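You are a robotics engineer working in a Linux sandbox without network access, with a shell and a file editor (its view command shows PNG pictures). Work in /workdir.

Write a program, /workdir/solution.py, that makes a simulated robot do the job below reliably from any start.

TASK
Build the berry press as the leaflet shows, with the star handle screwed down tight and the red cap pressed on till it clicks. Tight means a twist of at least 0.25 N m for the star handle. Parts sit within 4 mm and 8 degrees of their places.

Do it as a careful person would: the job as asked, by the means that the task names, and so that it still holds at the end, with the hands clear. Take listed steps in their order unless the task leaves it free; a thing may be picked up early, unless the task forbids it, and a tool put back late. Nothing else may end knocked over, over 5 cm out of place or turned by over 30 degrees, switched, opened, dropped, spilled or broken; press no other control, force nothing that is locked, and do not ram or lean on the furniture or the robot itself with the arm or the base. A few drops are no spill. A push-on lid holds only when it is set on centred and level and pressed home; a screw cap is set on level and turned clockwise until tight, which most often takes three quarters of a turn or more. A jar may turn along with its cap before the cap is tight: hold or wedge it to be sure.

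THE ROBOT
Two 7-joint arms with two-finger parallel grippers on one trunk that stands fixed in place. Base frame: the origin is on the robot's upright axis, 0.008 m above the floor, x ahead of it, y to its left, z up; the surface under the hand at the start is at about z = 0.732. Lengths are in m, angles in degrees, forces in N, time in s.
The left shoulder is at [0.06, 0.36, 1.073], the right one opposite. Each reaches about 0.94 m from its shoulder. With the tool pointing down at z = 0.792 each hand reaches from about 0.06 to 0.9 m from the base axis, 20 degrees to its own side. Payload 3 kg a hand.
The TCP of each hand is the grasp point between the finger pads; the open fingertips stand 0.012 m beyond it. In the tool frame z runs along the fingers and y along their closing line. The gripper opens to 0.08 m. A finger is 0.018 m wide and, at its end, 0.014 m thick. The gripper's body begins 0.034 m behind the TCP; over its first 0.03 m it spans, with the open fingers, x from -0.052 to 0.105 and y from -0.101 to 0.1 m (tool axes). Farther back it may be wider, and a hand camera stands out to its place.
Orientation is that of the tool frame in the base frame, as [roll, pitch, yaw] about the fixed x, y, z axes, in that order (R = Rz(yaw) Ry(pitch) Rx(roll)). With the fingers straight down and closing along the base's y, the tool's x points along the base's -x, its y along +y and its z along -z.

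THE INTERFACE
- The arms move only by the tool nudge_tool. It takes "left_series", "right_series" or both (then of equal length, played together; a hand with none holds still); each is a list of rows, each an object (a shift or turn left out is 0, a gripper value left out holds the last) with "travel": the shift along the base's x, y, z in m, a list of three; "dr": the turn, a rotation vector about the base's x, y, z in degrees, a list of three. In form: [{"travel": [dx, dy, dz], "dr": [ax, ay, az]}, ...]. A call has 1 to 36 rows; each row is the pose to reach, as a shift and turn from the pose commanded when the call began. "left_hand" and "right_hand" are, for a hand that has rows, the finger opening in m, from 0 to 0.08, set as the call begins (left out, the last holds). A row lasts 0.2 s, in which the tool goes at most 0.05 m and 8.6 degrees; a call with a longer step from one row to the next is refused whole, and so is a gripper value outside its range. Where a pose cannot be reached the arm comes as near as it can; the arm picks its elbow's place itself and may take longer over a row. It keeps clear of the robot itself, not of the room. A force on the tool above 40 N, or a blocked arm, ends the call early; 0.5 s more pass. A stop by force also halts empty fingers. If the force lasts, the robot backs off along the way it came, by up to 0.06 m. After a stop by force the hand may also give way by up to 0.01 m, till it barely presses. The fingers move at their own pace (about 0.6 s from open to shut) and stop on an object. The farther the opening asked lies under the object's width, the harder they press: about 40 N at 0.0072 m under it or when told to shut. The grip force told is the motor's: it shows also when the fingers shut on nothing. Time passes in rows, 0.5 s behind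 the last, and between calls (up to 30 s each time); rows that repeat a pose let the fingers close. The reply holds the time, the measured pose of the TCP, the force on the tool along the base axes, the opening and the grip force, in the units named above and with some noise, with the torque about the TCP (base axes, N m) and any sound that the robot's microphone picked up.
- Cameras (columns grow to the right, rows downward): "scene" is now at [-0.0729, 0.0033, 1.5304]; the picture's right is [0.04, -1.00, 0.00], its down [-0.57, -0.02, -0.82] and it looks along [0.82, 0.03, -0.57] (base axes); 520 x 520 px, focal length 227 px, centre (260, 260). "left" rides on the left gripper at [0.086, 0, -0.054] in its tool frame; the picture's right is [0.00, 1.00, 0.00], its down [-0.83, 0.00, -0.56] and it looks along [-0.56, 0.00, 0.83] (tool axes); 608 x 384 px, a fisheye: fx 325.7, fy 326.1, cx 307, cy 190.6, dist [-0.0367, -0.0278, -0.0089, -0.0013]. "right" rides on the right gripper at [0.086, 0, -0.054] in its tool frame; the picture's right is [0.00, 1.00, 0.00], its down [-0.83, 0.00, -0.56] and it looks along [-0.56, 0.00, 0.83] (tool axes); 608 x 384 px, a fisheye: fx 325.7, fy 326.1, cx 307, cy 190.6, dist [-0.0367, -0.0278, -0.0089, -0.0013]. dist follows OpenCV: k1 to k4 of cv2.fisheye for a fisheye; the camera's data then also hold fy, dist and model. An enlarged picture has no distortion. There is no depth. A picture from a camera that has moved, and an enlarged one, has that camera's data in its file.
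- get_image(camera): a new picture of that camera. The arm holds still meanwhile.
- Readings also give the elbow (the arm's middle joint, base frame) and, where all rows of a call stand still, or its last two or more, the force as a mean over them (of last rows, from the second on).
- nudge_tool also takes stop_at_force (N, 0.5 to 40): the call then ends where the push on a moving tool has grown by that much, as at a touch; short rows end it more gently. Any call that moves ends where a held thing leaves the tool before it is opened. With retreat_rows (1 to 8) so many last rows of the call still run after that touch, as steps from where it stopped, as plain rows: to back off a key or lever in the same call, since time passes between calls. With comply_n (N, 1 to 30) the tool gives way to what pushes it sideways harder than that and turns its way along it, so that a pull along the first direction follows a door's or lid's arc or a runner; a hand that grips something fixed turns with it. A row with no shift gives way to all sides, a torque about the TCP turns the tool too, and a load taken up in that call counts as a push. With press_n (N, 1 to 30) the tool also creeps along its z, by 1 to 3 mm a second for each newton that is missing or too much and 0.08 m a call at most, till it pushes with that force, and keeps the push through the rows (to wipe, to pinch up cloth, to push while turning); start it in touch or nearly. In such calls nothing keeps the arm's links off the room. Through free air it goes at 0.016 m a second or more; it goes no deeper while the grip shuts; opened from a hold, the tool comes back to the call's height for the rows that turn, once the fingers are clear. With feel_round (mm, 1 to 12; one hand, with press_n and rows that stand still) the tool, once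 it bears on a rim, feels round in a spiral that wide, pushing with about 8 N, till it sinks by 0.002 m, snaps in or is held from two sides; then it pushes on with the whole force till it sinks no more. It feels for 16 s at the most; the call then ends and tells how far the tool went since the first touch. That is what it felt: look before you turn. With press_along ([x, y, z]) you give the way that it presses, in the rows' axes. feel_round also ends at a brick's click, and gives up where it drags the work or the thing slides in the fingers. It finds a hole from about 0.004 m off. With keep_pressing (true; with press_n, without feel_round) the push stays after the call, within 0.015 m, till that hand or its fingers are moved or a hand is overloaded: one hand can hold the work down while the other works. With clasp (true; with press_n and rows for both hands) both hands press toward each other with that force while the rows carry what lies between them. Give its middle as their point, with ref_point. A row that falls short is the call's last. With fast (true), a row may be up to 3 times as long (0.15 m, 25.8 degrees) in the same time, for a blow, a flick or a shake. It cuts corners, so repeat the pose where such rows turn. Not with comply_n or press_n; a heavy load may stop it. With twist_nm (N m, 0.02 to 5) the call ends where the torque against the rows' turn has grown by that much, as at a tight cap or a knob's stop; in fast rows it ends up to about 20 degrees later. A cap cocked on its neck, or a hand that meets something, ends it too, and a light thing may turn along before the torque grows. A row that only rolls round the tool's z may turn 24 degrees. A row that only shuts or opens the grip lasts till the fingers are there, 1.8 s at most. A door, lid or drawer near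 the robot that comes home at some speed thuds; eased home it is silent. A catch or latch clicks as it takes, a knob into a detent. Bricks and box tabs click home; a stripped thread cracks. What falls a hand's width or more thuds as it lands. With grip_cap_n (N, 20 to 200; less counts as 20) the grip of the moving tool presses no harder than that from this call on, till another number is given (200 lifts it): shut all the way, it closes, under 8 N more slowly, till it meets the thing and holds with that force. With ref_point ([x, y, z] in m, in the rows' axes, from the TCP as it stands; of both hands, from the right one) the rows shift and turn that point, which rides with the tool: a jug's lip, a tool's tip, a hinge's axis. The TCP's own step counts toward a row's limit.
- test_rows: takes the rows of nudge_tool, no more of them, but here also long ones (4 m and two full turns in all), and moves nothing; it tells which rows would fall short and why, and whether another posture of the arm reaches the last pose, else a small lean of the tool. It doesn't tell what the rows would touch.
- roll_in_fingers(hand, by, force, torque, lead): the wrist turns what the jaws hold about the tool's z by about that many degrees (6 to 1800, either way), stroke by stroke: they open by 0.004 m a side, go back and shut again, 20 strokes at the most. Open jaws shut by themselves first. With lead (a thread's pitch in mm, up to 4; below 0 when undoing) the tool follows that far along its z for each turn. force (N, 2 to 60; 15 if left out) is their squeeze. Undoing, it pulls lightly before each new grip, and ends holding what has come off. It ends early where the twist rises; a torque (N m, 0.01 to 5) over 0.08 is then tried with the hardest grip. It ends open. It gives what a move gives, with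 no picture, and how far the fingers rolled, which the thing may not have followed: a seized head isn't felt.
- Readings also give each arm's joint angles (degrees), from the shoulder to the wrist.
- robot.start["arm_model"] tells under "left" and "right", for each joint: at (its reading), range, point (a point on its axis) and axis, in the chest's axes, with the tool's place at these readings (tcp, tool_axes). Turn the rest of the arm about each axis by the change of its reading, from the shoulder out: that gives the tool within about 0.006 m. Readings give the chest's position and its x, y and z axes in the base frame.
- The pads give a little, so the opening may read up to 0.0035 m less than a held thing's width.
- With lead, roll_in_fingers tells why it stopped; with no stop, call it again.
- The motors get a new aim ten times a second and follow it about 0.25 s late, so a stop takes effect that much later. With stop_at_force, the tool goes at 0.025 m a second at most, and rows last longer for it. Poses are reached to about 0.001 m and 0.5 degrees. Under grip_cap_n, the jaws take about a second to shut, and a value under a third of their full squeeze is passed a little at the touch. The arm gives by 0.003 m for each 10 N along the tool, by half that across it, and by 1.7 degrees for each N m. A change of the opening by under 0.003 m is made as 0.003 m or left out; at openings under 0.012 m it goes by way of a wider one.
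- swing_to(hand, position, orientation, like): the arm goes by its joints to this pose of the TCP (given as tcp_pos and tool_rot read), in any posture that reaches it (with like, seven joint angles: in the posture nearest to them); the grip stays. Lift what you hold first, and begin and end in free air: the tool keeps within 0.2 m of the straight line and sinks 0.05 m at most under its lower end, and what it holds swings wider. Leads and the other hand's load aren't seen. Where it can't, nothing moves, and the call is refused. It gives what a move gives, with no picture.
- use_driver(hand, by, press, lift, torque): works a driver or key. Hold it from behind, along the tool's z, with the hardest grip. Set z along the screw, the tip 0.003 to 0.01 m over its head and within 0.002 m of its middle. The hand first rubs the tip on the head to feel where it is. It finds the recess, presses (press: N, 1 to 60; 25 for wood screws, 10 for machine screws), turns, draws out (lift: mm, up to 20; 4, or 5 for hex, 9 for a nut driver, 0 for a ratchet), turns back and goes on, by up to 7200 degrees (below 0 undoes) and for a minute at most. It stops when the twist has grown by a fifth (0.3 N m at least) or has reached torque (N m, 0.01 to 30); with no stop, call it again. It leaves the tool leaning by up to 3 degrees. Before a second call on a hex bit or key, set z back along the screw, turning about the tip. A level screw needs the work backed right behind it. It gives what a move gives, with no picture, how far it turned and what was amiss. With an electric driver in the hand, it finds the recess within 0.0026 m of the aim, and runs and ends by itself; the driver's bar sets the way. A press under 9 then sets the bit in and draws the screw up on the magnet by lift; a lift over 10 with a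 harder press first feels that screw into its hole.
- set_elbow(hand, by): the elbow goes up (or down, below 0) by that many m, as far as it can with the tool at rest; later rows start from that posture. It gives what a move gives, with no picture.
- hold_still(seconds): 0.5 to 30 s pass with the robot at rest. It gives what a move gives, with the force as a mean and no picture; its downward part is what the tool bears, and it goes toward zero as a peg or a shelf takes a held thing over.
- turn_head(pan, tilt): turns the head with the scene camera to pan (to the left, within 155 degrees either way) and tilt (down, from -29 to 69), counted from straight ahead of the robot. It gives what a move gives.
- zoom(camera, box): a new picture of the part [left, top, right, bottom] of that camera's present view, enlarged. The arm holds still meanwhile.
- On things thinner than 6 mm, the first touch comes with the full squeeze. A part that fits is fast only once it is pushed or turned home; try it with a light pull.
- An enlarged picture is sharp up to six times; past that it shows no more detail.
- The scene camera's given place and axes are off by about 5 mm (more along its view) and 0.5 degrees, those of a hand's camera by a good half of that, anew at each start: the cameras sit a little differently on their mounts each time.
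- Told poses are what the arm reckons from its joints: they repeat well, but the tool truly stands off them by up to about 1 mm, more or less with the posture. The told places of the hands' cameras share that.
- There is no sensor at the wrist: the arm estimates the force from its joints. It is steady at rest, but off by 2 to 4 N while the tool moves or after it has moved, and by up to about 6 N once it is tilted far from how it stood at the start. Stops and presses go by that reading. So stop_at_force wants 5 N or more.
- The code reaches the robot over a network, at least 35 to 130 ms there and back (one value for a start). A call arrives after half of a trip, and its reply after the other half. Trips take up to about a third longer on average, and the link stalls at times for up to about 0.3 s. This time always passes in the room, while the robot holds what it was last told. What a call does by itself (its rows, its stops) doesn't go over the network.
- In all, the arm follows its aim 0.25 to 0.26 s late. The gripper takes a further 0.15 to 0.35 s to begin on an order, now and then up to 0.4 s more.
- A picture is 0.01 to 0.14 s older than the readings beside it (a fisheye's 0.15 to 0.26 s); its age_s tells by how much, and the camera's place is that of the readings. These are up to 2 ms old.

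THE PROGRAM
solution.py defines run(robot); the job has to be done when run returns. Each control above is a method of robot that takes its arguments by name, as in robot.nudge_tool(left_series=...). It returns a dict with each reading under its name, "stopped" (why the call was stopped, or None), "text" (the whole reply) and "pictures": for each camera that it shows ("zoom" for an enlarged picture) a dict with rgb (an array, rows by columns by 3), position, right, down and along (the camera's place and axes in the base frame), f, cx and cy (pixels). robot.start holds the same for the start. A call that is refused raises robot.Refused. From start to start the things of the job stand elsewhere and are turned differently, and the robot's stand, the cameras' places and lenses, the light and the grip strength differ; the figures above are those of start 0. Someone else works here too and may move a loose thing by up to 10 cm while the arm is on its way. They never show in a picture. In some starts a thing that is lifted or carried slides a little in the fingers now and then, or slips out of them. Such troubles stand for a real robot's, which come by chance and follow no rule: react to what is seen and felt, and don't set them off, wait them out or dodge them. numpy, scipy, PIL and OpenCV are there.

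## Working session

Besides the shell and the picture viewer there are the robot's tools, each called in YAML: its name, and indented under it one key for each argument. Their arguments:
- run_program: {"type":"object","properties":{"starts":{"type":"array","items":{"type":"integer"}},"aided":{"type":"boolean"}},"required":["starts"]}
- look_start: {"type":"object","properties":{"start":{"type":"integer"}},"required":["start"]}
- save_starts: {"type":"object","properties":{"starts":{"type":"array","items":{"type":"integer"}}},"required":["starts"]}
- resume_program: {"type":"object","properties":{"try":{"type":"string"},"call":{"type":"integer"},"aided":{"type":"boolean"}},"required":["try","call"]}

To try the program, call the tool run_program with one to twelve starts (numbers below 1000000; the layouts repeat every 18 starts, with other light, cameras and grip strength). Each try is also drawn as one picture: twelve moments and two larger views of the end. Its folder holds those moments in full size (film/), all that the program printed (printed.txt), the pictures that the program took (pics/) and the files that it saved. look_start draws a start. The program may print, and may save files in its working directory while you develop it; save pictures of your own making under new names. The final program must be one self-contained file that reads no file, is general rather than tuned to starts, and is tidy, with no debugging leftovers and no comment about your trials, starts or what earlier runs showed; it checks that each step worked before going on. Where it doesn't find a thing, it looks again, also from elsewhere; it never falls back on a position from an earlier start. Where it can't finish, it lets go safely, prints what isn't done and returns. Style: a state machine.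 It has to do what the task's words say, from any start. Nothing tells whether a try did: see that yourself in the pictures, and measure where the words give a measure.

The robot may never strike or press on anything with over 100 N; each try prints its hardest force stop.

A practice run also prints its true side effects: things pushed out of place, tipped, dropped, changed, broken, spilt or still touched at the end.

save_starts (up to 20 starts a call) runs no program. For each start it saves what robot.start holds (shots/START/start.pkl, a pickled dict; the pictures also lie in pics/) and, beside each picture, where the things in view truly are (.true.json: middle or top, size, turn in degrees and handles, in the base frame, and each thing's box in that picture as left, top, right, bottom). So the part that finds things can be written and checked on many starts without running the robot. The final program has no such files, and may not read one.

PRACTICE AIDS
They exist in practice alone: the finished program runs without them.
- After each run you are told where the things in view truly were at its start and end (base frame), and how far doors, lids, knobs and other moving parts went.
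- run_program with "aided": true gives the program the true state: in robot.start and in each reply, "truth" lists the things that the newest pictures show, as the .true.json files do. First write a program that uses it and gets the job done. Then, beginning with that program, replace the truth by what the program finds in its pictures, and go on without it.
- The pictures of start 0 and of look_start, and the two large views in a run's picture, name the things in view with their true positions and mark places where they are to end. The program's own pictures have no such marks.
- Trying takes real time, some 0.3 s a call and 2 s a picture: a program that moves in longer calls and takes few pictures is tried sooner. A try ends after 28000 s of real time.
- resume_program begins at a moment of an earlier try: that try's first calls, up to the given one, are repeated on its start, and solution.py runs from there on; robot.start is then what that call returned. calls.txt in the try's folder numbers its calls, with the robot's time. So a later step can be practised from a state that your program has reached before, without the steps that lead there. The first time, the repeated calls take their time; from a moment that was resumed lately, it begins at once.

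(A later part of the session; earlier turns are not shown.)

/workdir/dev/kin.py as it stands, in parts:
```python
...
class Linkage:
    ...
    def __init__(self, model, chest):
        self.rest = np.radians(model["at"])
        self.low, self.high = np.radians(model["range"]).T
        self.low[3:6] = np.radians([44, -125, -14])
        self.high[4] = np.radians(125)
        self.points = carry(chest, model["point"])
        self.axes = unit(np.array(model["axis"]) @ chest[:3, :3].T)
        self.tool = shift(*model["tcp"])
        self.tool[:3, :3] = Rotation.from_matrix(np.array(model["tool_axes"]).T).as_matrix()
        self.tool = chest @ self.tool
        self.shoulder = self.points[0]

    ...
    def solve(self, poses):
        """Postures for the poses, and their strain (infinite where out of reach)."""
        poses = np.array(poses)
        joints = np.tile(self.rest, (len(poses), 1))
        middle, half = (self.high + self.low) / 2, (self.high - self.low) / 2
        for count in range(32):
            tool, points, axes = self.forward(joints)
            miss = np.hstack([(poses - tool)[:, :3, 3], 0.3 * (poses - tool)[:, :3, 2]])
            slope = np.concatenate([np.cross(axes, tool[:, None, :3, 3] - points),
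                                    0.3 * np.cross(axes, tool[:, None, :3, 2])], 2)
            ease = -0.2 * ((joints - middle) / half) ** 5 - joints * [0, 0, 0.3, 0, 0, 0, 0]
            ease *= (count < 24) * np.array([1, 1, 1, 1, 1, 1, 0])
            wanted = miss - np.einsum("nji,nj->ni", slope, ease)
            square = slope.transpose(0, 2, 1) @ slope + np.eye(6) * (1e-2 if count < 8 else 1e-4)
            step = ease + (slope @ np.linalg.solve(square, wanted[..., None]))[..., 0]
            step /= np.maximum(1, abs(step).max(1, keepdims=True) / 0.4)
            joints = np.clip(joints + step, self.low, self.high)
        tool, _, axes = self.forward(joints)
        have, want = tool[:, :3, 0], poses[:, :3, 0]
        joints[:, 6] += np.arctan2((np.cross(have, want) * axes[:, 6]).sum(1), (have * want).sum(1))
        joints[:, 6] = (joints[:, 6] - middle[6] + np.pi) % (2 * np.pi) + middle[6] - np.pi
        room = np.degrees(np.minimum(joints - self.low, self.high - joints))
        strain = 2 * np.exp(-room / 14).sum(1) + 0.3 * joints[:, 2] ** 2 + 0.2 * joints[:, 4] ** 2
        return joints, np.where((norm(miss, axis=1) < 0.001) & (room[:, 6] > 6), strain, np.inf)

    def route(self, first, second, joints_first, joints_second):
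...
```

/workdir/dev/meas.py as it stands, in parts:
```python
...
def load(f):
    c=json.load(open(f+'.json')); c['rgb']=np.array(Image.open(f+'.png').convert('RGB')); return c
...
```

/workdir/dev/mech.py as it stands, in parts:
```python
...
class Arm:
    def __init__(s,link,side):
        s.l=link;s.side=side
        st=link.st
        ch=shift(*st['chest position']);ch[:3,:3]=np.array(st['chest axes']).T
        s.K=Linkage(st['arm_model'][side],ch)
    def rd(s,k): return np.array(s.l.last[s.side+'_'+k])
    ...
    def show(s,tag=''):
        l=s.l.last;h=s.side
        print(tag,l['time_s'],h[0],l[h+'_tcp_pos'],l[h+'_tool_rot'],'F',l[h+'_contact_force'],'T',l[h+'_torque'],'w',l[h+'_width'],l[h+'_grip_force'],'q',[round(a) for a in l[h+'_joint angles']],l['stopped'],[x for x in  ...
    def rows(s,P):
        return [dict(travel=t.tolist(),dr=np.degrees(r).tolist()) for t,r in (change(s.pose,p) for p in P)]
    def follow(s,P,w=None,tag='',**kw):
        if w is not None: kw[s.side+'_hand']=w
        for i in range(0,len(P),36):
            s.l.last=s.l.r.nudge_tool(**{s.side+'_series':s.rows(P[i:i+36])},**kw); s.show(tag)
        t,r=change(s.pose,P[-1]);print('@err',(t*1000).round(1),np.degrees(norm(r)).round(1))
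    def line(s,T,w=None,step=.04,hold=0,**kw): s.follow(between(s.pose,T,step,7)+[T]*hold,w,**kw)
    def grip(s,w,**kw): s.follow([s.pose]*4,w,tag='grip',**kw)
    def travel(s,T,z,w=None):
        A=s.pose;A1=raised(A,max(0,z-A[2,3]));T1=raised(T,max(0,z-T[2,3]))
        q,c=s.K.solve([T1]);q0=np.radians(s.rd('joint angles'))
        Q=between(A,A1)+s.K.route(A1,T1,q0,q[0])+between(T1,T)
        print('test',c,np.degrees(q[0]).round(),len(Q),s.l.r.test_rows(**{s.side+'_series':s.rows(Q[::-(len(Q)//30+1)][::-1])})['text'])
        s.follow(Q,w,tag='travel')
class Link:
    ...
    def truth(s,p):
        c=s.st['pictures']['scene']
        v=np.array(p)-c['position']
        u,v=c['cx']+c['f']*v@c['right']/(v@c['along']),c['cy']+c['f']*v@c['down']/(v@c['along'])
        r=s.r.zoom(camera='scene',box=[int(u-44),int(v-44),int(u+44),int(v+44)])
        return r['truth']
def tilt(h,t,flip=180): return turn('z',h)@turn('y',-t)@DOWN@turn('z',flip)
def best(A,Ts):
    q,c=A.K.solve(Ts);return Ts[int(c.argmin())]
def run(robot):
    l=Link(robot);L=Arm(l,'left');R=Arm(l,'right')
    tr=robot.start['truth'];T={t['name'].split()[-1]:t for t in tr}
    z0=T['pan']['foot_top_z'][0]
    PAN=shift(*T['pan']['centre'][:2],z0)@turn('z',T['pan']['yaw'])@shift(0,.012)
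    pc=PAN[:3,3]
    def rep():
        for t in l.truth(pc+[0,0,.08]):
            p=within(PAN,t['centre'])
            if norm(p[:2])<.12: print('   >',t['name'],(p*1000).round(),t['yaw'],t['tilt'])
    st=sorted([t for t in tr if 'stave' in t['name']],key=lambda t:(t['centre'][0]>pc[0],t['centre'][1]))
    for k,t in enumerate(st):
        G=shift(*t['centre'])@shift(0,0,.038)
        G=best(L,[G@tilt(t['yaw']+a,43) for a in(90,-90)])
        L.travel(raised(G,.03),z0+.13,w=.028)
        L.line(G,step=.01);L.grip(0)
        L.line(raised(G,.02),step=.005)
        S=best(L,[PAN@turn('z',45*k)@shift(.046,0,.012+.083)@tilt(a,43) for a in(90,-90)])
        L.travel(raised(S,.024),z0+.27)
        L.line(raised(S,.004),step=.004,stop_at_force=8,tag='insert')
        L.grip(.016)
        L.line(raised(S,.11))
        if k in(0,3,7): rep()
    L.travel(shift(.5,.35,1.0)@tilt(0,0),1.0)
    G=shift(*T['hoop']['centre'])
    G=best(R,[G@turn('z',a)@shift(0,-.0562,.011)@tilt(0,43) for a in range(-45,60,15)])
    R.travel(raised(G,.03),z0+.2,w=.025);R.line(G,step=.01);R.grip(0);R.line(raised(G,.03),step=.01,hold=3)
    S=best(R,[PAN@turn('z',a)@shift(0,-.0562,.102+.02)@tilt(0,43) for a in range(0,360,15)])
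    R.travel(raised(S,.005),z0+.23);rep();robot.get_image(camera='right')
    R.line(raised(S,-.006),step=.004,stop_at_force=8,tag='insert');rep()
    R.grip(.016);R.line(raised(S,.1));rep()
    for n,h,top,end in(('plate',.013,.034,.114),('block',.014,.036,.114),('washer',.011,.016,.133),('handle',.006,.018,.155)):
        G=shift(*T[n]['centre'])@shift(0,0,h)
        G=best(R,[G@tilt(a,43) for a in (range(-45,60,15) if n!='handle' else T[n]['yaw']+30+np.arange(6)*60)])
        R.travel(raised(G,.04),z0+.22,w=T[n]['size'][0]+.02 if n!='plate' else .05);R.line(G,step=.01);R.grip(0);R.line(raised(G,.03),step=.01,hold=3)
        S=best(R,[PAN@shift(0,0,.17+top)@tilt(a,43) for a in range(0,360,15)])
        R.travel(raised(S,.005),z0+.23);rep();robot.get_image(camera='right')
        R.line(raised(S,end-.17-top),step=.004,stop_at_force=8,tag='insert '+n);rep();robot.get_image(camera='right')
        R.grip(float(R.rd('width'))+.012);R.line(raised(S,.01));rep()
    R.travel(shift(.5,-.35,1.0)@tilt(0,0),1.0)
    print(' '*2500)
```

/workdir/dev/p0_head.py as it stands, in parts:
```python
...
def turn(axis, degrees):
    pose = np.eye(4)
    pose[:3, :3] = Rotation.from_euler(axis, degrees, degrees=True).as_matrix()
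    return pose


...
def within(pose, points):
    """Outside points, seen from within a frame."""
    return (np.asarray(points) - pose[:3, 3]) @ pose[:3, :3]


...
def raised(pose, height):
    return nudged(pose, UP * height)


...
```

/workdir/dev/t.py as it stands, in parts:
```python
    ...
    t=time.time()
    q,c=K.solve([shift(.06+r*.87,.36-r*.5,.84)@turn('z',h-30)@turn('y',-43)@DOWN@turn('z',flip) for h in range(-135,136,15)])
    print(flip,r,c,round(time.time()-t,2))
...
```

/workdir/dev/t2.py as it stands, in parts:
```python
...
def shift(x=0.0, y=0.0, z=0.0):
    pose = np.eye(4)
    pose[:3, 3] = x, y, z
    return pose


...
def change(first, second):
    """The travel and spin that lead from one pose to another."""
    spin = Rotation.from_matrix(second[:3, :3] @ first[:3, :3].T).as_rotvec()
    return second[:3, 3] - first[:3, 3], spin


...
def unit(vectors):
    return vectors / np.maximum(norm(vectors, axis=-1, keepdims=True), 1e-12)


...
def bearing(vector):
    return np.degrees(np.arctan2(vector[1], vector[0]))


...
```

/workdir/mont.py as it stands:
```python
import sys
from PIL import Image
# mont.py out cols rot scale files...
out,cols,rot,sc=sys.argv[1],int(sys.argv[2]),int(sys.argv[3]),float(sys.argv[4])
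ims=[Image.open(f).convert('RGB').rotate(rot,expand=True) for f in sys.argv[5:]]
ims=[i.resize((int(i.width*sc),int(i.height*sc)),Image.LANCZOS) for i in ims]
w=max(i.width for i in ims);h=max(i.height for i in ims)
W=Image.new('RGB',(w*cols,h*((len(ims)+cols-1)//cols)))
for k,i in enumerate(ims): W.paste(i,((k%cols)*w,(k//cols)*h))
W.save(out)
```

```bash
cd /workdir; R=$(ls -d runs/* | tail -1); echo $R; sed 's/ T \[[^]]*\]//; s/ None \[\]//' $R/printed.txt | grep -v "^ [0-9]" | grep -v "every row\|press pa\|^grip.*w 0.0[01]" | sed -E 's/ \[[^]]*\] \[[^]]*\] F/ F/' | cut -c1-200
```

```text
runs/010_start3
travel 3.1 l F [-0.6, -0.8, 0.2] w 0.0284 0.0 q [6, 56, 6, 63, 2, 103, 9] @err [0.2 0.4 0. ] 0.2
test [0.48085013] [  24.   22.    0.  108.  -60.   18. -104.] 34 left hand would fall short: row 15 (row 15: the arm would meet the other arm; short by 0.012 m and 272.0 degrees; another posture of th
travel 15.5 l F [0.7, 1.3, 2.9] w 0.009 33.2 q [18, 39, 6, 101, -94, 17, -73] @err [1.1 0.4 0.2] 0.2
insert 17.0 l F [0.2, 1.9, 2.8] w 0.009 33.3 q [19, 41, 6, 99, -97, 17, -70] @err [-0.2  0.2  0.4] 0.3
   > oak stave [46. -0. 57.] 88.0 0
test [0.52666058] [  6.  53.   0.  65.   3. 104.   4.] 27 left hand would fall short: row 26, 27 (row 26: joint 5, 6 at its end (1 is at the shoulder); short by 0.004 m and 124.0 degrees; another post
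travel 26.4 l F [-0.7, -1.1, 0.3] w 0.028 0.1 q [4, 55, 3, 65, 1, 103, 5] @err [-0.2  1.  -0.9] 0.4
test [0.29744218] [ 32.  34.   0.  85. -50.  59. -79.] 28 left hand would fall short: row 26, 27, 28 (row 26: the arm would meet the other arm; short by 0.017 m and 0.0 degrees; no clear posture reach
travel 37.0 l F [1.5, 1.7, 3.1] w 0.009 32.7 q [21, 39, 14, 86, -62, 61, -71] None ['left hand out of reach, approached as far as the arm can: row 26 (row 26: the arm would meet the other arm; short b
insert 37.8 l F [1.1, 1.1, 2.3] w 0.009 33.5 q [21, 39, 14, 86, -62, 61, -71] None ['left hand out of reach, approached as far as the arm can: row 1 (row 1: the arm would meet the other arm; short by 
travel 45.6 l F [-0.5, 0.1, 0.5] w 0.028 0.1 q [0, 54, 3, 66, -2, 102, 1] @err [-0.3 -0.4  0.2] 0.2
travel 55.1 l F [-0.7, 1.5, 0.6] w 0.009 33.8 q [9, 48, 7, 83, 50, 52, 69] @err [0.2 0.9 0.1] 0.4
insert 56.7 l F [-0.8, 0.9, 2.0] w 0.009 32.7 q [9, 50, 7, 82, 50, 50, 67] @err [ 0.3 -0.1  0.3] 0.3
travel 63.1 l F [0.4, -1.0, -0.4] w 0.028 0.2 q [-2, 55, 1, 64, -3, 104, -3] @err [-0.1  0.6 -0.5] 0.5
travel 73.8 l F [-1.0, 1.3, 1.8] w 0.009 33.2 q [9, 40, 14, 101, 80, 12, 75] @err [-0.4 -0.  -1. ] 0.4
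insert 75.6 l F [-0.8, 0.7, 2.6] w 0.009 33.2 q [9, 42, 15, 99, 82, 11, 71] @err [ 0.1 -0.7  0.7] 0.4
   > oak stave [46. -0. 57.] 88.0 0
   > oak stave [31. 32. 57.] 134.0 0
   > oak stave [-0. 46. 57.] -2.0 0
   > oak stave [-33.  32.  57.] 43.0 0
test [inf] [  23.   39.  -10.  115.   17.  -14. -182.] 43 left hand would fall short: row 13, 14, 15 (row 13: joint 5, 7 at its end (1 is at the shoulder); short by 0.002 m and 31.0 degrees; another p
travel 86.9 l F [0.1, 1.2, 2.5] w 0.028 0.0 q [23, 38, -18, 114, -30, -14, -91] travel 88.8 l [0.7572, 0.234, 0.8557] [179.8, -42.8, -1.8] F [-0.5, 0.7, 2.0] T [0.07, 0.1, 0.17] w 0.028 0.0 q [35, 46,
test [inf] [ 36.  86. 164.  44. 125. 161. -48.] 34 left hand would fall short: row 8, 9, 10, 11, 12, 13, 14, 15, 16, 17 (row 8: joint 7 at its end (1 is at the shoulder); short by 0.002 m and 4.0 degr
travel 97.9 l F [0.3, 0.2, 1.1] w 0.009 33.3 q [-39, 82, 100, 88, -87, 96, -209] None ['left hand out of reach, approached as far as the arm can: row 16 (row 16: joint 7 at its end (1 is at the should
insert 98.7 l F [-0.4, -0.2, 1.1] w 0.009 32.9 q [-39, 82, 100, 88, -87, 96, -209] None ['left hand out of reach, approached as far as the arm can: row 1 (row 1: joint 7 at its end (1 is at the should
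  File "<frozen runpy>", line 203, in _run_module_as_main
  File "<frozen runpy>", line 88, in _run_code
  File "solution.py", line 227, in run
    L.line(raised(S,.004),step=.004,stop_at_force=8,tag='insert')
    ~~~~~~^^^^^^^^^^^^^^^^^^^^^^^^^^^^^^^^^^^^^^^^^^^^^^^^^^^^^^^
  File "solution.py", line 186, in line
    def line(s,T,w=None,step=.04,hold=0,**kw): s.follow(between(s.pose,T,step,7)+[T]*hold,w,**kw)
                                               ~~~~~~~~^^^^^^^^^^^^^^^^^^^^^^^^^^^^^^^^^^^^^^^^^^
  File "solution.py", line 184, in follow
    s.l.last=s.l.r.nudge_tool(**{s.side+'_series':s.rows(P[i:i+36])},**kw); s.show(tag)
             ~~~~~~~~~~~~~~~~^^^^^^^^^^^^^^^^^^^^^^^^^^^^^^^^^^^^^^^^^^^^^
           ~~~~~~~~~~~~^^
Refused: row 1 steps farther than a row can; nothing moved
```

```bash
cd /workdir/dev; python3 - <<'E'
s=open('kin.py').read()
s=s.replace("np.radians([44, -125, -14])","np.radians([44, -125, -30])")
s=s.replace("""        poses = np.array(poses)
        joints = np.tile(self.rest, (len(poses), 1))
""","""        poses = np.repeat(poses, 2, 0)
        joints = np.tile(np.radians([[0, 30, 0, 90, 0, 60, 0], [0, 40, 0, 130, 0, -25, 0]]), (len(poses) // 2, 1))
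        joints[:, 0] = np.radians(bearing((poses[:, :3, 3] - self.shoulder).T)) * self.axes[0, 2]
""")
s=s.replace("""        return joints, np.where((norm(miss, axis=1) < 0.001) & (room[:, 6] > 6), strain, np.inf)
""","""        strain[(norm(miss, axis=1) > 0.001) | (room[:, 6] < 6)] = np.inf
        better = np.arange(0, len(poses), 2) + strain.reshape(-1, 2).argmin(1)
        return joints[better], strain[better]
""")
open('kin.py','w').write(s)
s=open('mech.py').read()
s=s.replace("    st=sorted(","    R.travel(shift(.42,-.5,1.05)@tilt(0,0,90),1.0)\n    st=sorted(")
s=s.replace("shift(.5,.35,1.0)@tilt(0,0)","shift(.42,.5,1.05)@tilt(0,0,0)").replace("shift(.5,-.35,1.0)@tilt(0,0)","shift(.42,-.5,1.05)@tilt(0,0,0)")
s=s.replace("""        return [dict(travel=t.tolist(),dr=np.degrees(r).tolist()) for t,r in (change(s.pose,p) for p in P)]
""","""        out=[];last=np.zeros(3)
        for p in P:
            t,r=change(s.pose,p);last=min((r,r-2*np.pi*unit(r)),key=lambda v:norm(v-last))
            out.append(dict(travel=t.tolist(),dr=np.degrees(last).tolist()))
        return out
""").replace("tilt(0,0,90),1.0","tilt(0,0,0),1.0")
open('mech.py','w').write(s)
E
cat p0_head.py kin.py > t2.py; sed -n '/^import pickle/,/^q,c=/p' t.py | sed 's/range(-135,136,15)/range(-180,166,15)/' >> t2.py; python3 t2.py | head -14;  cat p0_head.py kin.py mech.py > ../solution.py
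```

```text
180 0.42 [0.1 0.1 0.1 0.1 0.2 0.3 0.4 0.7 1.  1.7 inf inf inf inf inf 1.7 1.  0.7 0.4 0.3 0.2 0.1 0.1 0.1] 0.02
180 0.5 [0.1 0.1 0.1 0.1 0.1 0.2 0.3 0.4 0.7 1.2 2.8 inf inf inf 2.8 1.2 0.7 0.4 0.3 0.2 0.1 0.1 0.1 0.1] 0.02
180 0.6 [0.5 0.5 0.3 0.2 0.2 0.2 0.2 0.3 0.5 0.8 1.6 2.4 inf 2.5 1.6 0.8 0.5 0.3 0.2 0.2 0.2 0.2 0.3 0.5] 0.01
180 0.7 [inf inf inf inf 1.7 0.6 0.4 0.3 0.4 0.6 0.8 1.1 1.3 1.1 0.8 0.5 0.3 0.3 0.3 0.5 1.7 inf inf inf] 0.01
180 0.78 [inf inf inf inf inf inf inf 0.8 0.6 0.6 0.8 1.2 0.8 0.6 0.5 0.4 0.5 0.7 inf inf inf inf inf inf] 0.01
180 0.85 [inf inf inf inf inf inf inf inf inf 1.5 1.5 inf 0.9 0.7 0.8 1.1 inf inf inf inf inf inf inf inf] 0.01
180 0.9 [inf inf inf inf inf inf inf inf inf inf inf inf inf inf inf inf inf inf inf inf inf inf inf inf] 0.02
0 0.42 [0.3 0.2 0.2 0.2 0.2 0.3 0.5 0.7 1.  1.7 inf inf inf inf inf inf inf inf 1.6 inf inf 1.1 0.7 0.5] 0.01
0 0.5 [0.3 0.2 0.1 0.1 0.1 0.2 0.3 0.5 0.7 1.2 2.8 inf inf inf inf 2.8 inf 1.  inf inf inf 1.3 0.8 0.5] 0.02
0 0.6 [0.8 0.6 0.4 0.3 0.2 0.2 0.2 0.3 0.5 0.8 1.6 2.2 inf 2.2 1.8 0.8 0.7 inf inf inf inf inf 1.4 1. ] 0.02
0 0.7 [inf inf inf inf 1.7 0.6 0.3 0.3 0.3 0.5 0.7 0.9 1.1 0.9 0.7 0.6 inf inf inf inf inf inf inf inf] 0.01
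0 0.78 [inf inf inf inf inf inf inf 0.7 0.5 0.4 0.5 0.6 0.6 0.6 0.5 0.9 1.2 1.7 inf inf inf inf inf inf] 0.01
0 0.85 [inf inf inf inf inf inf inf inf inf 1.1 0.8 0.6 0.6 0.6 0.8 1.3 inf inf inf inf inf inf inf inf] 0.01
0 0.9 [inf inf inf inf inf inf inf inf inf inf inf inf inf inf inf inf inf inf inf inf inf inf inf inf] 0.01
```

run_program:
  starts: [3]
  aided: true

```text
start 3: the program ran to its end; ended at 300 s after 167 calls; force stops 0; side effects: none; picture: runs/011_start3/film.png
truly, at the start (base frame, m): berry press pan middle [0.696, 0.09, 0.827], turned -92.0 degrees; oak stave middle [0.757, 0.233, 0.787], turned -92.0 degrees; oak stave middle [0.759, 0.285, 0.787], turned -92.0 degrees; oak stave middle [0.76, 0.337, 0.787], turned -92.0 degrees; oak stave middle [0.762, 0.389, 0.787], turned -92.0 degrees; oak stave middle [0.657, 0.236, 0.787], turned -92.0 degrees; oak stave middle [0.659, 0.288, 0.787], turned -92.0 degrees; oak stave middle [0.66, 0.34, 0.787], turned -92.0 degrees; oak stave middle [0.662, 0.392, 0.787], turned -92.0 degrees; basket hoop middle [0.781, -0.109, 0.751], turned -7.0 degrees; pressing plate middle [0.713, -0.266, 0.763], turned -81.0 degrees; spacer block middle [0.575, -0.043, 0.764], turned 61.0 degrees; thrust washer middle [0.658, -0.078, 0.747], turned 77.0 degrees; star handle middle [0.593, -0.212, 0.754], turned 15.0 degrees; spindle cap middle [0.699, 0.318, 0.752], turned -85.0 degrees; berry press leaflet middle [0.964, -0.173, 0.865], turned -93.0 degrees
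truly, at the end (base frame, m): berry press pan middle [0.696, 0.09, 0.827], turned -92.0 degrees; oak stave middle [0.709, 0.135, 0.799], turned -92.0 degrees; oak stave middle [0.676, 0.123, 0.799], turned -47.0 degrees; oak stave middle [0.661, 0.091, 0.799], turned 178.0 degrees; oak stave middle [0.674, 0.058, 0.799], turned -137.0 degrees; oak stave middle [0.707, 0.044, 0.799], turned 88.0 degrees; oak stave middle [0.739, 0.056, 0.799], turned 133.0 degrees; oak stave middle [0.754, 0.088, 0.799], turned -2.0 degrees; oak stave middle [0.741, 0.122, 0.799], turned 43.0 degrees; basket hoop middle [0.707, 0.088, 0.817], turned 2.0 degrees; pressing plate middle [0.707, 0.089, 0.793], turned -20.0 degrees; spacer block middle [0.708, 0.091, 0.836], turned 118.0 degrees; thrust washer middle [0.707, 0.089, 0.863], turned 119.0 degrees; star handle middle [0.708, 0.09, 0.888], turned -134.0 degrees; spindle cap middle [0.699, 0.318, 0.752], turned -85.0 degrees
```

```bash
cd /workdir; R=$(ls -d runs/* | tail -1); echo $R; sed 's/ T \[[^]]*\]//; s/ None \[\]//' $R/printed.txt | grep -v "^ [0-9]" | grep -v "every row\|press pa\|^travel.*\] @err\|oak stave" | sed -E 's/ \[[^]]*\] \[[^]]*\] F/ F/' | cut -c1-200 | tail -50
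```

```text
runs/011_start3
   > pressing plate [  1.   0. 102.] -22.0 0
grip 225.8 r F [1.2, 0.3, 1.7] w 0.0396 0.2 q [28, 49, 6, 86, -79, 16, -91] @err [-0.1  0.1  0.1] 0.0
   > basket hoop [ 3.  0. 75.] 2.0 2
   > pressing plate [  1.  -1. 101.] -23.0 0
grip 233.8 r F [0.6, 0.0, 0.2] w 0.0444 32.8 q [35, 40, 5, 110, -68, 51, -42] @err [0.3 0.3 0.2] 0.4
   > basket hoop [ 3.  0. 75.] 2.0 2
   > pressing plate [  1.  -1. 101.] -23.0 0
   > spacer block [ -0.  -0. 197.] 119.0 1
insert block 245.2 r F [0.6, 0.6, 1.1] w 0.0444 33.1 q [28, 49, 5, 86, -78, 16, -91] @err [ 0.8 -0.3  0.2] 0.2
   > basket hoop [ 3.  0. 75.] 2.0 2
   > pressing plate [ 1. -1. 51.] -20.0 0
   > spacer block [ -0.  -1. 100.] 119.0 0
grip 247.1 r F [1.8, -1.1, 2.4] w 0.0562 0.0 q [28, 49, 5, 86, -78, 16, -91] @err [-0.3  0.5 -0.2] 0.0
   > basket hoop [ 2. -1. 75.] 2.0 2
   > pressing plate [ 1. -1. 51.] -20.0 0
   > spacer block [-1. -0. 94.] 118.0 0
grip 255.2 r F [0.0, 0.5, 0.8] w 0.029 34.1 q [32, 48, 1, 99, -68, 46, -48] @err [ 0.2 -0.3 -0.3] 0.0
   > basket hoop [ 2. -1. 75.] 2.0 0
   > pressing plate [ 1. -1. 51.] -20.0 0
   > spacer block [-1. -0. 94.] 118.0 0
   > thrust washer [ -1.  -0. 181.] 120.0 0
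insert washer 264.2 r F [-0.1, 0.3, 1.5] w 0.029 33.1 q [31, 47, 6, 85, -71, 30, -85] @err [-0.   1.  -0.1] 0.3
   > basket hoop [ 2. -1. 75.] 2.0 0
   > pressing plate [ 1. -1. 51.] -20.0 0
   > spacer block [-1. -0. 94.] 118.0 0
   > thrust washer [  1.  -1. 123.] 120.0 0
grip 266.2 r F [-0.1, 0.3, 2.0] w 0.041 0.1 q [31, 47, 6, 85, -71, 30, -85] @err [ 0.1 -0.1 -0.1] 0.0
   > basket hoop [ 2. -1. 75.] 2.0 0
   > pressing plate [ 1. -1. 51.] -20.0 0
   > spacer block [-1. -0. 94.] 118.0 0
   > thrust washer [  1.  -1. 121.] 119.0 0
grip 278.1 r F [-2.4, -0.7, 4.3] w 0.053 33.1 q [6, 52, 5, 88, 13, 81, 19] @err [-0.1  0.1 -1.2] 0.4
   > basket hoop [ 2. -1. 75.] 2.0 0
   > pressing plate [ 1. -1. 51.] -20.0 0
   > spacer block [-1. -0. 94.] 118.0 0
   > thrust washer [  1.  -1. 121.] 119.0 0
   > star handle [ -0.   1. 187.] -137.0 0
insert handle 290.7 r F [-3.0, -1.3, 2.2] w 0.053 32.8 q [31, 44, 2, 88, -70, 15, -98] @err [ 0.4 -0.6 -0.4] 0.3
   > basket hoop [ 2. -1. 75.] 2.0 0
   > pressing plate [ 1. -1. 51.] -20.0 0
   > spacer block [-1. -0. 94.] 118.0 0
   > thrust washer [  1.  -1. 121.] 119.0 0
   > star handle [ -0.  -0. 149.] -137.0 1
grip 292.9 r F [1.5, 0.6, 1.3] w 0.065 0.1 q [31, 44, 2, 88, -70, 15, -98] @err [0. 0. 0.] 0.1
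   > basket hoop [ 2. -1. 75.] 2.0 0
   > pressing plate [ 1. -1. 51.] -20.0 0
   > spacer block [-1. -0. 94.] 118.0 0
   > thrust washer [  1.  -1. 121.] 119.0 0
   > star handle [ -0.  -0. 146.] -134.0 0
                                                                                                                                                                                                        
```

```bash
cd /workdir; R=runs/011_start3; sed 's/ T \[[^]]*\]//; s/ None \[\]//' $R/printed.txt | grep -v "^ [0-9]" | grep -v "every row\|press pa\|^travel.*[0-9]\] @err\|oak stave\|^grip.*w 0.01" | sed -E 's/ \[[^]]*\] \[[^]]*\] F/ F/' | cut -c1-230 | head -32 | grep -v "^grip.* l F"; grep "oak stave" $R/printed.txt | tail -88 | head -16 | paste -sd' ' | sed 's/> oak stave//g'; tail -3 $R/calls.txt; python3 mont.py a.png 3 180 1 $(ls $R/pics/*right.png | tail -9)
```

```text
insert 20.2 l F [2.3, 1.1, 2.7] w 0.009 32.5 q [19, 41, 6, 99, -97, 17, -70] @err [-0.7  0.3 -0.1] 0.2
insert 43.8 l F [1.7, 1.8, 4.0] w 0.009 32.8 q [23, 50, 11, 83, -66, 55, -63] @err [0.1 0.  0.5] 0.3
insert 63.5 l F [-0.6, 0.6, 1.6] w 0.009 33.0 q [8, 50, 8, 82, 50, 51, 68] @err [ 0.3 -0.4 -0.3] 0.3
insert 82.5 l F [-0.9, 2.5, 1.9] w 0.009 33.5 q [8, 42, 16, 99, 82, 10, 71] @err [ 0.3 -0.2 -0.1] 0.3
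travel 93.8 l F [-1.0, 2.1, 3.9] w 0.028 0.0 q [22, 37, -16, 114, -29, -14, -93] travel 95.9 l [0.7568, 0.2332, 0.8553] [179.8, -42.9, -1.7] F [0.7, 1.5, 2.4] T [-0.18, 0.26, 0.11] w 0.028 0.0 q [35, 46, -35, 110, -44, -19, -115] 
insert 106.0 l F [-0.4, 1.1, 2.7] w 0.009 33.0 q [61, 57, -56, 107, -64, -23, -74] @err [-0.4 -0.7  0.2] 0.3
insert 123.0 l F [1.7, -0.5, 3.5] w 0.009 33.5 q [24, 36, 5, 106, -70, 46, -55] @err [ 0.1 -0.1  0.6] 0.3
travel 142.0 l F [0.4, 0.9, -0.6] w 0.009 32.3 q [-20, 21, 38, 112, 35, 40, 33] travel 144.7 l [0.6624, 0.091, 0.861] [-179.7, -42.9, -91.9] F [-1.3, 0.6, 0.8] T [-0.11, -0.02, 0.15] w 0.009 33.0 q [-12, 39, 33, 108, 41, 35, 68] N
insert 146.5 l F [-1.3, 0.2, 1.2] w 0.009 33.3 q [-11, 41, 32, 107, 41, 34, 67] @err [-0.5 -0.2 -0.9] 0.4
travel 157.6 l F [0.4, 0.5, 2.3] w 0.028 0.1 q [-3, 38, -8, 110, -57, -16, -114] travel 158.8 l [0.7624, 0.3891, 0.8558] [179.8, -42.9, -1.8] F [0.8, 1.0, 2.9] T [0.05, 0.18, 0.02] w 0.028 0.0 q [8, 44, -23, 108, -54, -23, -125] N
travel 171.4 l F [-0.7, 0.8, 0.8] w 0.009 32.6 q [-1, 16, 24, 121, 46, 5, 32] travel 174.9 l [0.6751, 0.0586, 0.861] [179.9, -42.8, -46.8] F [-0.4, 1.2, 0.6] T [-0.1, 0.03, 0.21] w 0.009 33.0 q [5, 39, 29, 105, 97, -1, 57] None []
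insert 176.7 l F [0.3, 1.1, 1.6] w 0.009 32.7 q [7, 41, 27, 102, 105, 0, 50] @err [ 0.3 -0.1 -0.5] 0.3
grip 195.4 r F [-0.8, 0.3, 0.7] w 0.0044 33.1 q [23, 53, 0, 90, -69, 43, -57] @err [0.2 0.  0.2] 0.2
   > basket hoop [  2.   2. 117.] 4.0 0
insert 202.4 r F [0.9, 0.2, 1.8] w 0.0044 33.3 q [34, 46, 8, 88, -65, 52, -65] @err [0.5 0.6 0.6] 0.3
   > basket hoop [  3.   1. 105.] 4.0 1
   > basket hoop [ 4.  0. 75.] 2.0 1
grip 212.7 r F [0.6, 1.2, -0.5] w 0.0276 33.1 q [17, 43, -6, 106, -80, 33, -50] @err [0.3 0.1 0. ] 0.3
   > basket hoop [ 4.  0. 75.] 2.0 1
   > pressing plate [ -0.   1. 197.] -22.0 0
insert plate 224.1 r F [0.2, -0.3, 1.4] w 0.0276 32.8 q [28, 49, 6, 86, -79, 16, -91] @err [ 0.5  0.3 -0.5] 0.2
   > basket hoop [ 3.  1. 76.] 2.0 2
   > pressing plate [  1.   0. 102.] -22.0 0
grip 225.8 r F [1.2, 0.3, 1.7] w 0.0396 0.2 q [28, 49, 6, 86, -79, 16, -91] @err [-0.1  0.1  0.1] 0.0
    [-45.  -1.  57.] -92.0 2     [-31. -32.  57.] -47.0 2     [  0. -46.  57.] 178.0 1     [ 33. -33.  57.] -137.0 0     [46.  1. 57.] 88.0 0     [32. 32. 57.] 133.0 0     [ 0. 45. 57.] -2.0 1     [-33.  31.  57.] 43.0 2     [-44.  -1.  57.] -92.0 2     [-31. -32.  57.] -47.0 2     [  0. -46.  57.] 178.0 1     [ 33. -33.  57.] -137.0 0     [46.  1. 57.] 88.0 0     [32. 32. 57.] 133.0 0     [ 0. 45. 57.] -2.0 1     [-32.  31.  57.] 43.0 3
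165 294.0 s zoom
166 294.1 s test_rows
167 300.3 s nudge_tool
```

View /workdir/a.png

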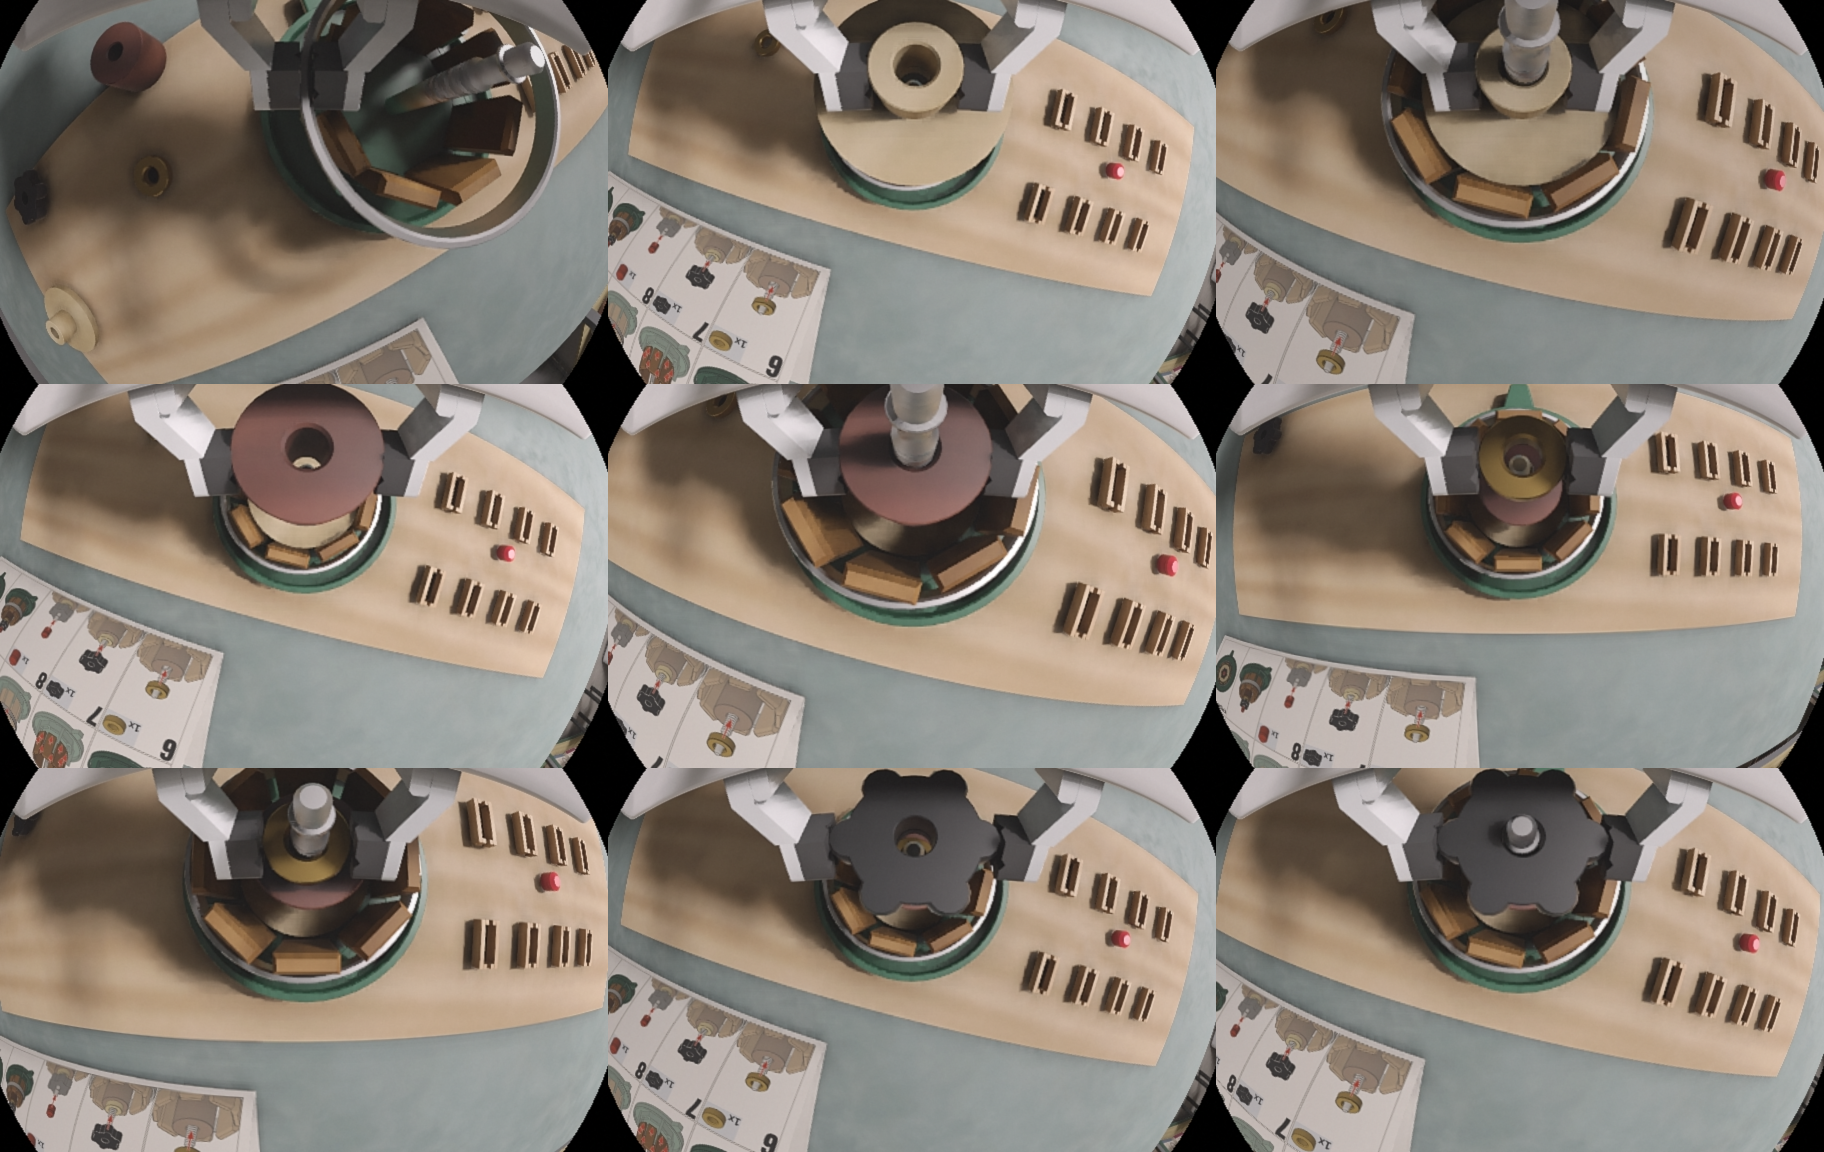

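```bash
cd /workdir/dev; python3 - <<'E'
import pickle
st=pickle.load(open('../shots/3/start.pkl','rb'))
c={k:(v.tolist() if hasattr(v,'tolist') else v) for k,v in st['pictures']['scene'].items() if k!='rgb'}
M={k:st[k] for k in('arm_model','chest position','chest axes')};M['pictures']={'scene':c}
s=open('mech.py').read()
s=s[:s.index('def run(')]+'MODEL='+repr(M)+'''
def run(robot):
    print(robot.start.keys())
    l=Link(robot);l.st=MODEL;L=Arm(l,'left');R=Arm(l,'right')
    z0=.742
    PAN=shift(.696,.09,z0)@turn('z',-92)@shift(0,.012)
    pc=PAN[:3,3]
    def rep():
        o={}
        for t in l.truth(pc+[0,0,.08]):
            p=within(PAN,t['centre']);o[t['name'].split()[-1]]=t
            if t['name'].split()[-1] in('pan','handle','cap','washer'): print('   >',t['name'],(p*1000).round(),t['yaw'],t['tilt'])
        return o
    T=rep()
    G=best(L,[shift(*pc)@shift(0,0,.15)@tilt(T['handle']['yaw']+a,0) for a in range(0,360,60)])
    L.travel(raised(G,.04),z0+.25,w=.07);L.line(G,step=.01);L.grip(0)
    for i in range(4):
        l.last=robot.roll_in_fingers(hand='left',by=720,force=30,torque=0.45,lead=2.5);L.show('roll');print()
        rep()
        if 'twist' in l.last['text'] and i>1: break
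    L.grip(.07);L.line(raised(G,.05))
    G=shift(.699,.318,z0+.019)
    G=best(L,[G@tilt(a,0) for a in (-2,178)])
    L.travel(raised(G,.04),z0+.25,w=.035);L.line(G,step=.01);L.grip(0);L.line(raised(G,.04),step=.01)
    S=best(L,[PAN@shift(0,0,.17+.019)@tilt(a,0) for a in range(0,360,15)])
    L.travel(raised(S,.004),z0+.23);rep();robot.get_image(camera='left')
    for i in range(10):
        L.follow([raised(L.pose,-.003)]*3,tag='press')
        if L.rd('contact_force')[2]>30:break
    rep();robot.get_image(camera='left')
    L.grip(.035);L.line(raised(S,.03));rep();robot.get_image(camera='left')
    print(' '*2500)
'''
open('../solution.py','w').write(open('p0_head.py').read()+open('kin.py').read()+s)
E
```

```text
(no output)
```

resume_program:
  try: "runs/011_start3"
  call: 167
  aided: true

```text
start 3: the program ran to its end; ended at 513 s after 40 calls; force stops 0; side effects: none; picture: runs/012_start3/film.png
truly, at the start (base frame, m): berry press pan middle [0.696, 0.09, 0.827], turned -92.0 degrees; oak stave middle [0.757, 0.233, 0.787], turned -92.0 degrees; oak stave middle [0.759, 0.285, 0.787], turned -92.0 degrees; oak stave middle [0.76, 0.337, 0.787], turned -92.0 degrees; oak stave middle [0.762, 0.389, 0.787], turned -92.0 degrees; oak stave middle [0.657, 0.236, 0.787], turned -92.0 degrees; oak stave middle [0.659, 0.288, 0.787], turned -92.0 degrees; oak stave middle [0.66, 0.34, 0.787], turned -92.0 degrees; oak stave middle [0.662, 0.392, 0.787], turned -92.0 degrees; basket hoop middle [0.781, -0.109, 0.751], turned -7.0 degrees; pressing plate middle [0.713, -0.266, 0.763], turned -81.0 degrees; spacer block middle [0.575, -0.043, 0.764], turned 61.0 degrees; thrust washer middle [0.658, -0.078, 0.747], turned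 77.0 degrees; star handle middle [0.593, -0.212, 0.754], turned 15.0 degrees; spindle cap middle [0.699, 0.318, 0.752], turned -85.0 degrees; berry press leaflet middle [0.964, -0.173, 0.865], turned -93.0 degrees
truly, at the end (base frame, m): berry press pan middle [0.696, 0.09, 0.827], turned -92.0 degrees; oak stave middle [0.709, 0.136, 0.799], turned -92.0 degrees; oak stave middle [0.676, 0.123, 0.799], turned -47.0 degrees; oak stave middle [0.661, 0.091, 0.799], turned 178.0 degrees; oak stave middle [0.674, 0.058, 0.799], turned -137.0 degrees; oak stave middle [0.707, 0.044, 0.799], turned 88.0 degrees; oak stave middle [0.74, 0.056, 0.799], turned 133.0 degrees; oak stave middle [0.754, 0.088, 0.799], turned -2.0 degrees; oak stave middle [0.741, 0.122, 0.799], turned 44.0 degrees; basket hoop middle [0.708, 0.088, 0.817], turned 2.0 degrees; pressing plate middle [0.707, 0.089, 0.793], turned -20.0 degrees; spacer block middle [0.708, 0.09, 0.836], turned 118.0 degrees; thrust washer middle [0.707, 0.089, 0.863], turned 119.0 degrees; star handle middle [0.708, 0.09, 0.88], turned -160.0 degrees; spindle cap middle [0.708, 0.09, 0.91], turned -142.0 degrees; press parts board middle [0.703, 0.09, 0.744], turned -92.0 degrees
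```

```bash
cd /workdir; R=$(ls -d runs/* | tail -1); echo $R; sed 's/ None \[\]//' $R/printed.txt | grep -v "^ [0-9]" | grep -v "every row\|^travel.*\] @err\|oak stave" | cut -c1-520 | tail -70
```

```text
runs/012_start3
dict_keys(['stopped', 'text', 'time_s', 'left_tcp_pos', 'left_tool_rot', 'left_contact_force', 'left_torque', 'left_width', 'left_grip_force', 'left_joint angles', 'left_elbow', 'right_tcp_pos', 'right_tool_rot', 'right_contact_force', 'right_torque', 'right_width', 'right_grip_force', 'right_joint angles', 'right_elbow', "right joints allow a turn about the tool's z of", 'chest position', 'chest axes', 'head pan, tilt', 'truth', 'pictures', 'arm_model'])
   > berry press pan [ -0. -12.  85.] -92.0 0
   > thrust washer [  1.  -1. 121.] 119.0 0
   > star handle [ -0.  -0. 146.] -134.0 0
   > spindle cap [-228.  -17.   10.] -85.0 0
grip 308.6 l [0.7079, 0.0895, 0.8924] [-180.0, 0.0, 106.0] F [1.1, 0.8, 1.6] T [-0.21, 0.0, 0.22] w 0.0476 32.3 q [18, 38, 6, 90, -4, 52, -49] @err [ 0.1 -0.1 -0.5] 0.0
roll 359.8 l [0.7077, 0.09, 0.8895] [179.9, 0.9, 105.4] F [0.8, -0.5, 0.4] T [0.04, 0.08, 0.2] w 0.0724 0.1 q [13, 39, 12, 90, -9, 51, -47] None ['fingers rolled: 720.0', 'strokes: 6'] 
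   > berry press pan [ -0. -12.  85.] -92.0 0
   > thrust washer [  1.  -1. 121.] 119.0 0
   > star handle [ -0.  -0. 143.] -135.0 0
   > spindle cap [-228.  -17.   10.] -85.0 0
roll 414.2 l [0.7076, 0.0899, 0.8872] [-179.8, 0.9, 105.2] F [1.3, 0.0, 0.6] T [-0.11, 0.05, 0.14] w 0.0716 0.0 q [11, 39, 14, 90, -10, 51, -47] None ['fingers rolled: 720.0', 'strokes: 6'] 
   > berry press pan [ -0. -12.  85.] -92.0 0
   > thrust washer [  1.  -1. 121.] 119.0 0
   > star handle [ -0.  -0. 141.] -135.0 0
   > spindle cap [-228.  -17.   10.] -85.0 0
roll 467.3 l [0.7073, 0.0903, 0.8846] [179.9, 1.9, 104.7] F [0.7, -0.2, 1.5] T [0.03, -0.04, 0.25] w 0.0716 0.0 q [10, 39, 15, 91, -10, 50, -47] None ['fingers rolled: 720.0', 'strokes: 6'] 
   > berry press pan [ -0. -12.  85.] -92.0 0
   > thrust washer [  1.  -1. 121.] 119.0 0
   > star handle [ -0.  -0. 138.] -136.0 0
   > spindle cap [-228.  -17.   10.] -85.0 0
roll 480.2 l [0.7075, 0.0901, 0.8845] [179.9, 1.8, 81.3] F [-0.4, -0.8, 2.0] T [-0.1, -0.06, 0.09] w 0.0716 0.1 q [7, 40, 19, 90, -13, 51, -69] the twist at the wrist rose to the torque asked for ['fingers rolled: 17.0', 'strokes: 2', 'stopped: the twist at the wrist rose to the torque asked for'] 
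   > berry press pan [ -0. -12.  85.] -92.0 0
   > thrust washer [  1.  -1. 121.] 119.0 0
   > star handle [ -0.  -0. 138.] -160.0 0
   > spindle cap [-228.  -17.   10.] -85.0 0
grip 481.7 l [0.7075, 0.0902, 0.8845] [179.9, 1.8, 81.3] F [-0.5, -0.9, 2.0] T [-0.08, -0.05, 0.08] w 0.0716 0.0 q [7, 40, 19, 90, -13, 51, -69] @err [ 0.  -0.1  0. ] 0.0
grip 490.5 l [0.6988, 0.3175, 0.7618] [179.6, -0.1, 178.0] F [1.4, -0.3, 1.9] T [-0.12, 0.16, 0.12] w 0.017 32.7 q [4, 43, 0, 104, -1, 33, 3] @err [-0.1  0.1 -0.2] 0.5
   > berry press pan [ -0. -12.  85.] -92.0 0
   > thrust washer [  1.  -1. 121.] 119.0 0
   > star handle [ -0.  -0. 138.] -160.0 0
   > spindle cap [ -0.  -0. 183.] -145.0 1
press 498.4 l [0.7076, 0.0905, 0.9319] [-179.9, 0.4, 117.9] F [1.3, 0.6, 1.1] T [-0.08, 0.07, 0.22] w 0.017 32.7 q [11, 36, 14, 89, -9, 56, -34] @err [0.  0.3 0.2] 0.0
press 499.6 l [0.7075, 0.0901, 0.9295] [-179.9, 0.4, 117.9] F [-0.3, -0.4, 2.2] T [-0.02, 0.03, 0.23] w 0.017 32.9 q [11, 36, 14, 89, -9, 56, -34] @err [ 0.1  0.4 -0.6] 0.0
press 500.8 l [0.7075, 0.0903, 0.9261] [-179.9, 0.3, 117.9] F [0.0, 2.1, 0.4] T [-0.19, 0.05, 0.24] w 0.017 33.3 q [12, 36, 14, 89, -9, 56, -34] @err [ 0.  -0.2  0.4] 0.1
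press 501.9 l [0.7075, 0.0904, 0.923] [-179.9, 0.4, 117.9] F [1.3, 0.7, 2.1] T [-0.13, 0.12, 0.26] w 0.017 32.7 q [12, 36, 14, 89, -9, 55, -34] @err [ 0.  -0.1  0.1] 0.1
press 503.1 l [0.7075, 0.0903, 0.9212] [180.0, 0.4, 117.9] F [0.5, 0.3, 3.4] T [-0.11, 0.06, 0.23] w 0.017 32.5 q [12, 36, 14, 90, -10, 55, -34] @err [ 0.   0.1 -1.2] 0.1
press 504.3 l [0.7076, 0.0904, 0.9211] [180.0, 0.4, 117.9] F [-1.4, 1.4, 8.2] T [-0.09, 0.08, 0.23] w 0.017 32.7 q [12, 36, 14, 90, -10, 55, -34] @err [-0.1 -0.1 -2.9] 0.0
press 505.5 l [0.7076, 0.0904, 0.9209] [179.9, 0.4, 117.9] F [-4.3, 3.9, 13.5] T [-0.06, 0.12, 0.22] w 0.017 32.9 q [12, 36, 14, 89, -10, 55, -34] @err [ 0.   0.  -2.8] 0.1
press 506.7 l [0.7072, 0.0905, 0.92] [179.9, 0.4, 117.9] F [-7.5, 5.2, 18.1] T [-0.07, 0.15, 0.17] w 0.017 33.4 q [12, 36, 14, 90, -10, 55, -34] None ['heard: snap'] @err [ 0.4 -0.1 -2.1] 0.0
press 507.9 l [0.7073, 0.0904, 0.9199] [179.8, 0.6, 117.9] F [-8.3, 5.8, 22.8] T [-0.1, 0.15, 0.19] w 0.017 33.1 q [12, 36, 14, 90, -10, 54, -34] @err [-0.1  0.1 -2.9] 0.2
press 509.0 l [0.7077, 0.0901, 0.9187] [179.8, 0.7, 117.8] F [-7.6, 4.0, 23.7] T [-0.12, 0.23, 0.16] w 0.0168 33.1 q [12, 37, 14, 90, -10, 54, -34] @err [-0.4  0.3 -1.8] 0.1
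   > berry press pan [ -0. -12.  85.] -92.0 0
   > thrust washer [  1.  -1. 121.] 119.0 0
   > star handle [ -0.  -0. 138.] -160.0 0
   > spindle cap [ -0.  -0. 168.] -143.0 0
grip 511.6 l [0.7076, 0.0902, 0.9187] [179.8, 0.7, 117.8] F [1.0, 0.5, 0.9] T [-0.17, 0.15, 0.22] w 0.0348 0.1 q [11, 36, 14, 90, -10, 54, -34] @err [ 0.1 -0.1  0. ] 0.0
   > berry press pan [ -0. -12.  85.] -92.0 0
   > thrust washer [  1.  -1. 121.] 119.0 0
   > star handle [ -0.  -0. 138.] -160.0 0
   > spindle cap [ -0.  -0. 168.] -142.0 0
                                                                                                                                                                                                                                                                                                                                                                                                                                                                                                                                        
```

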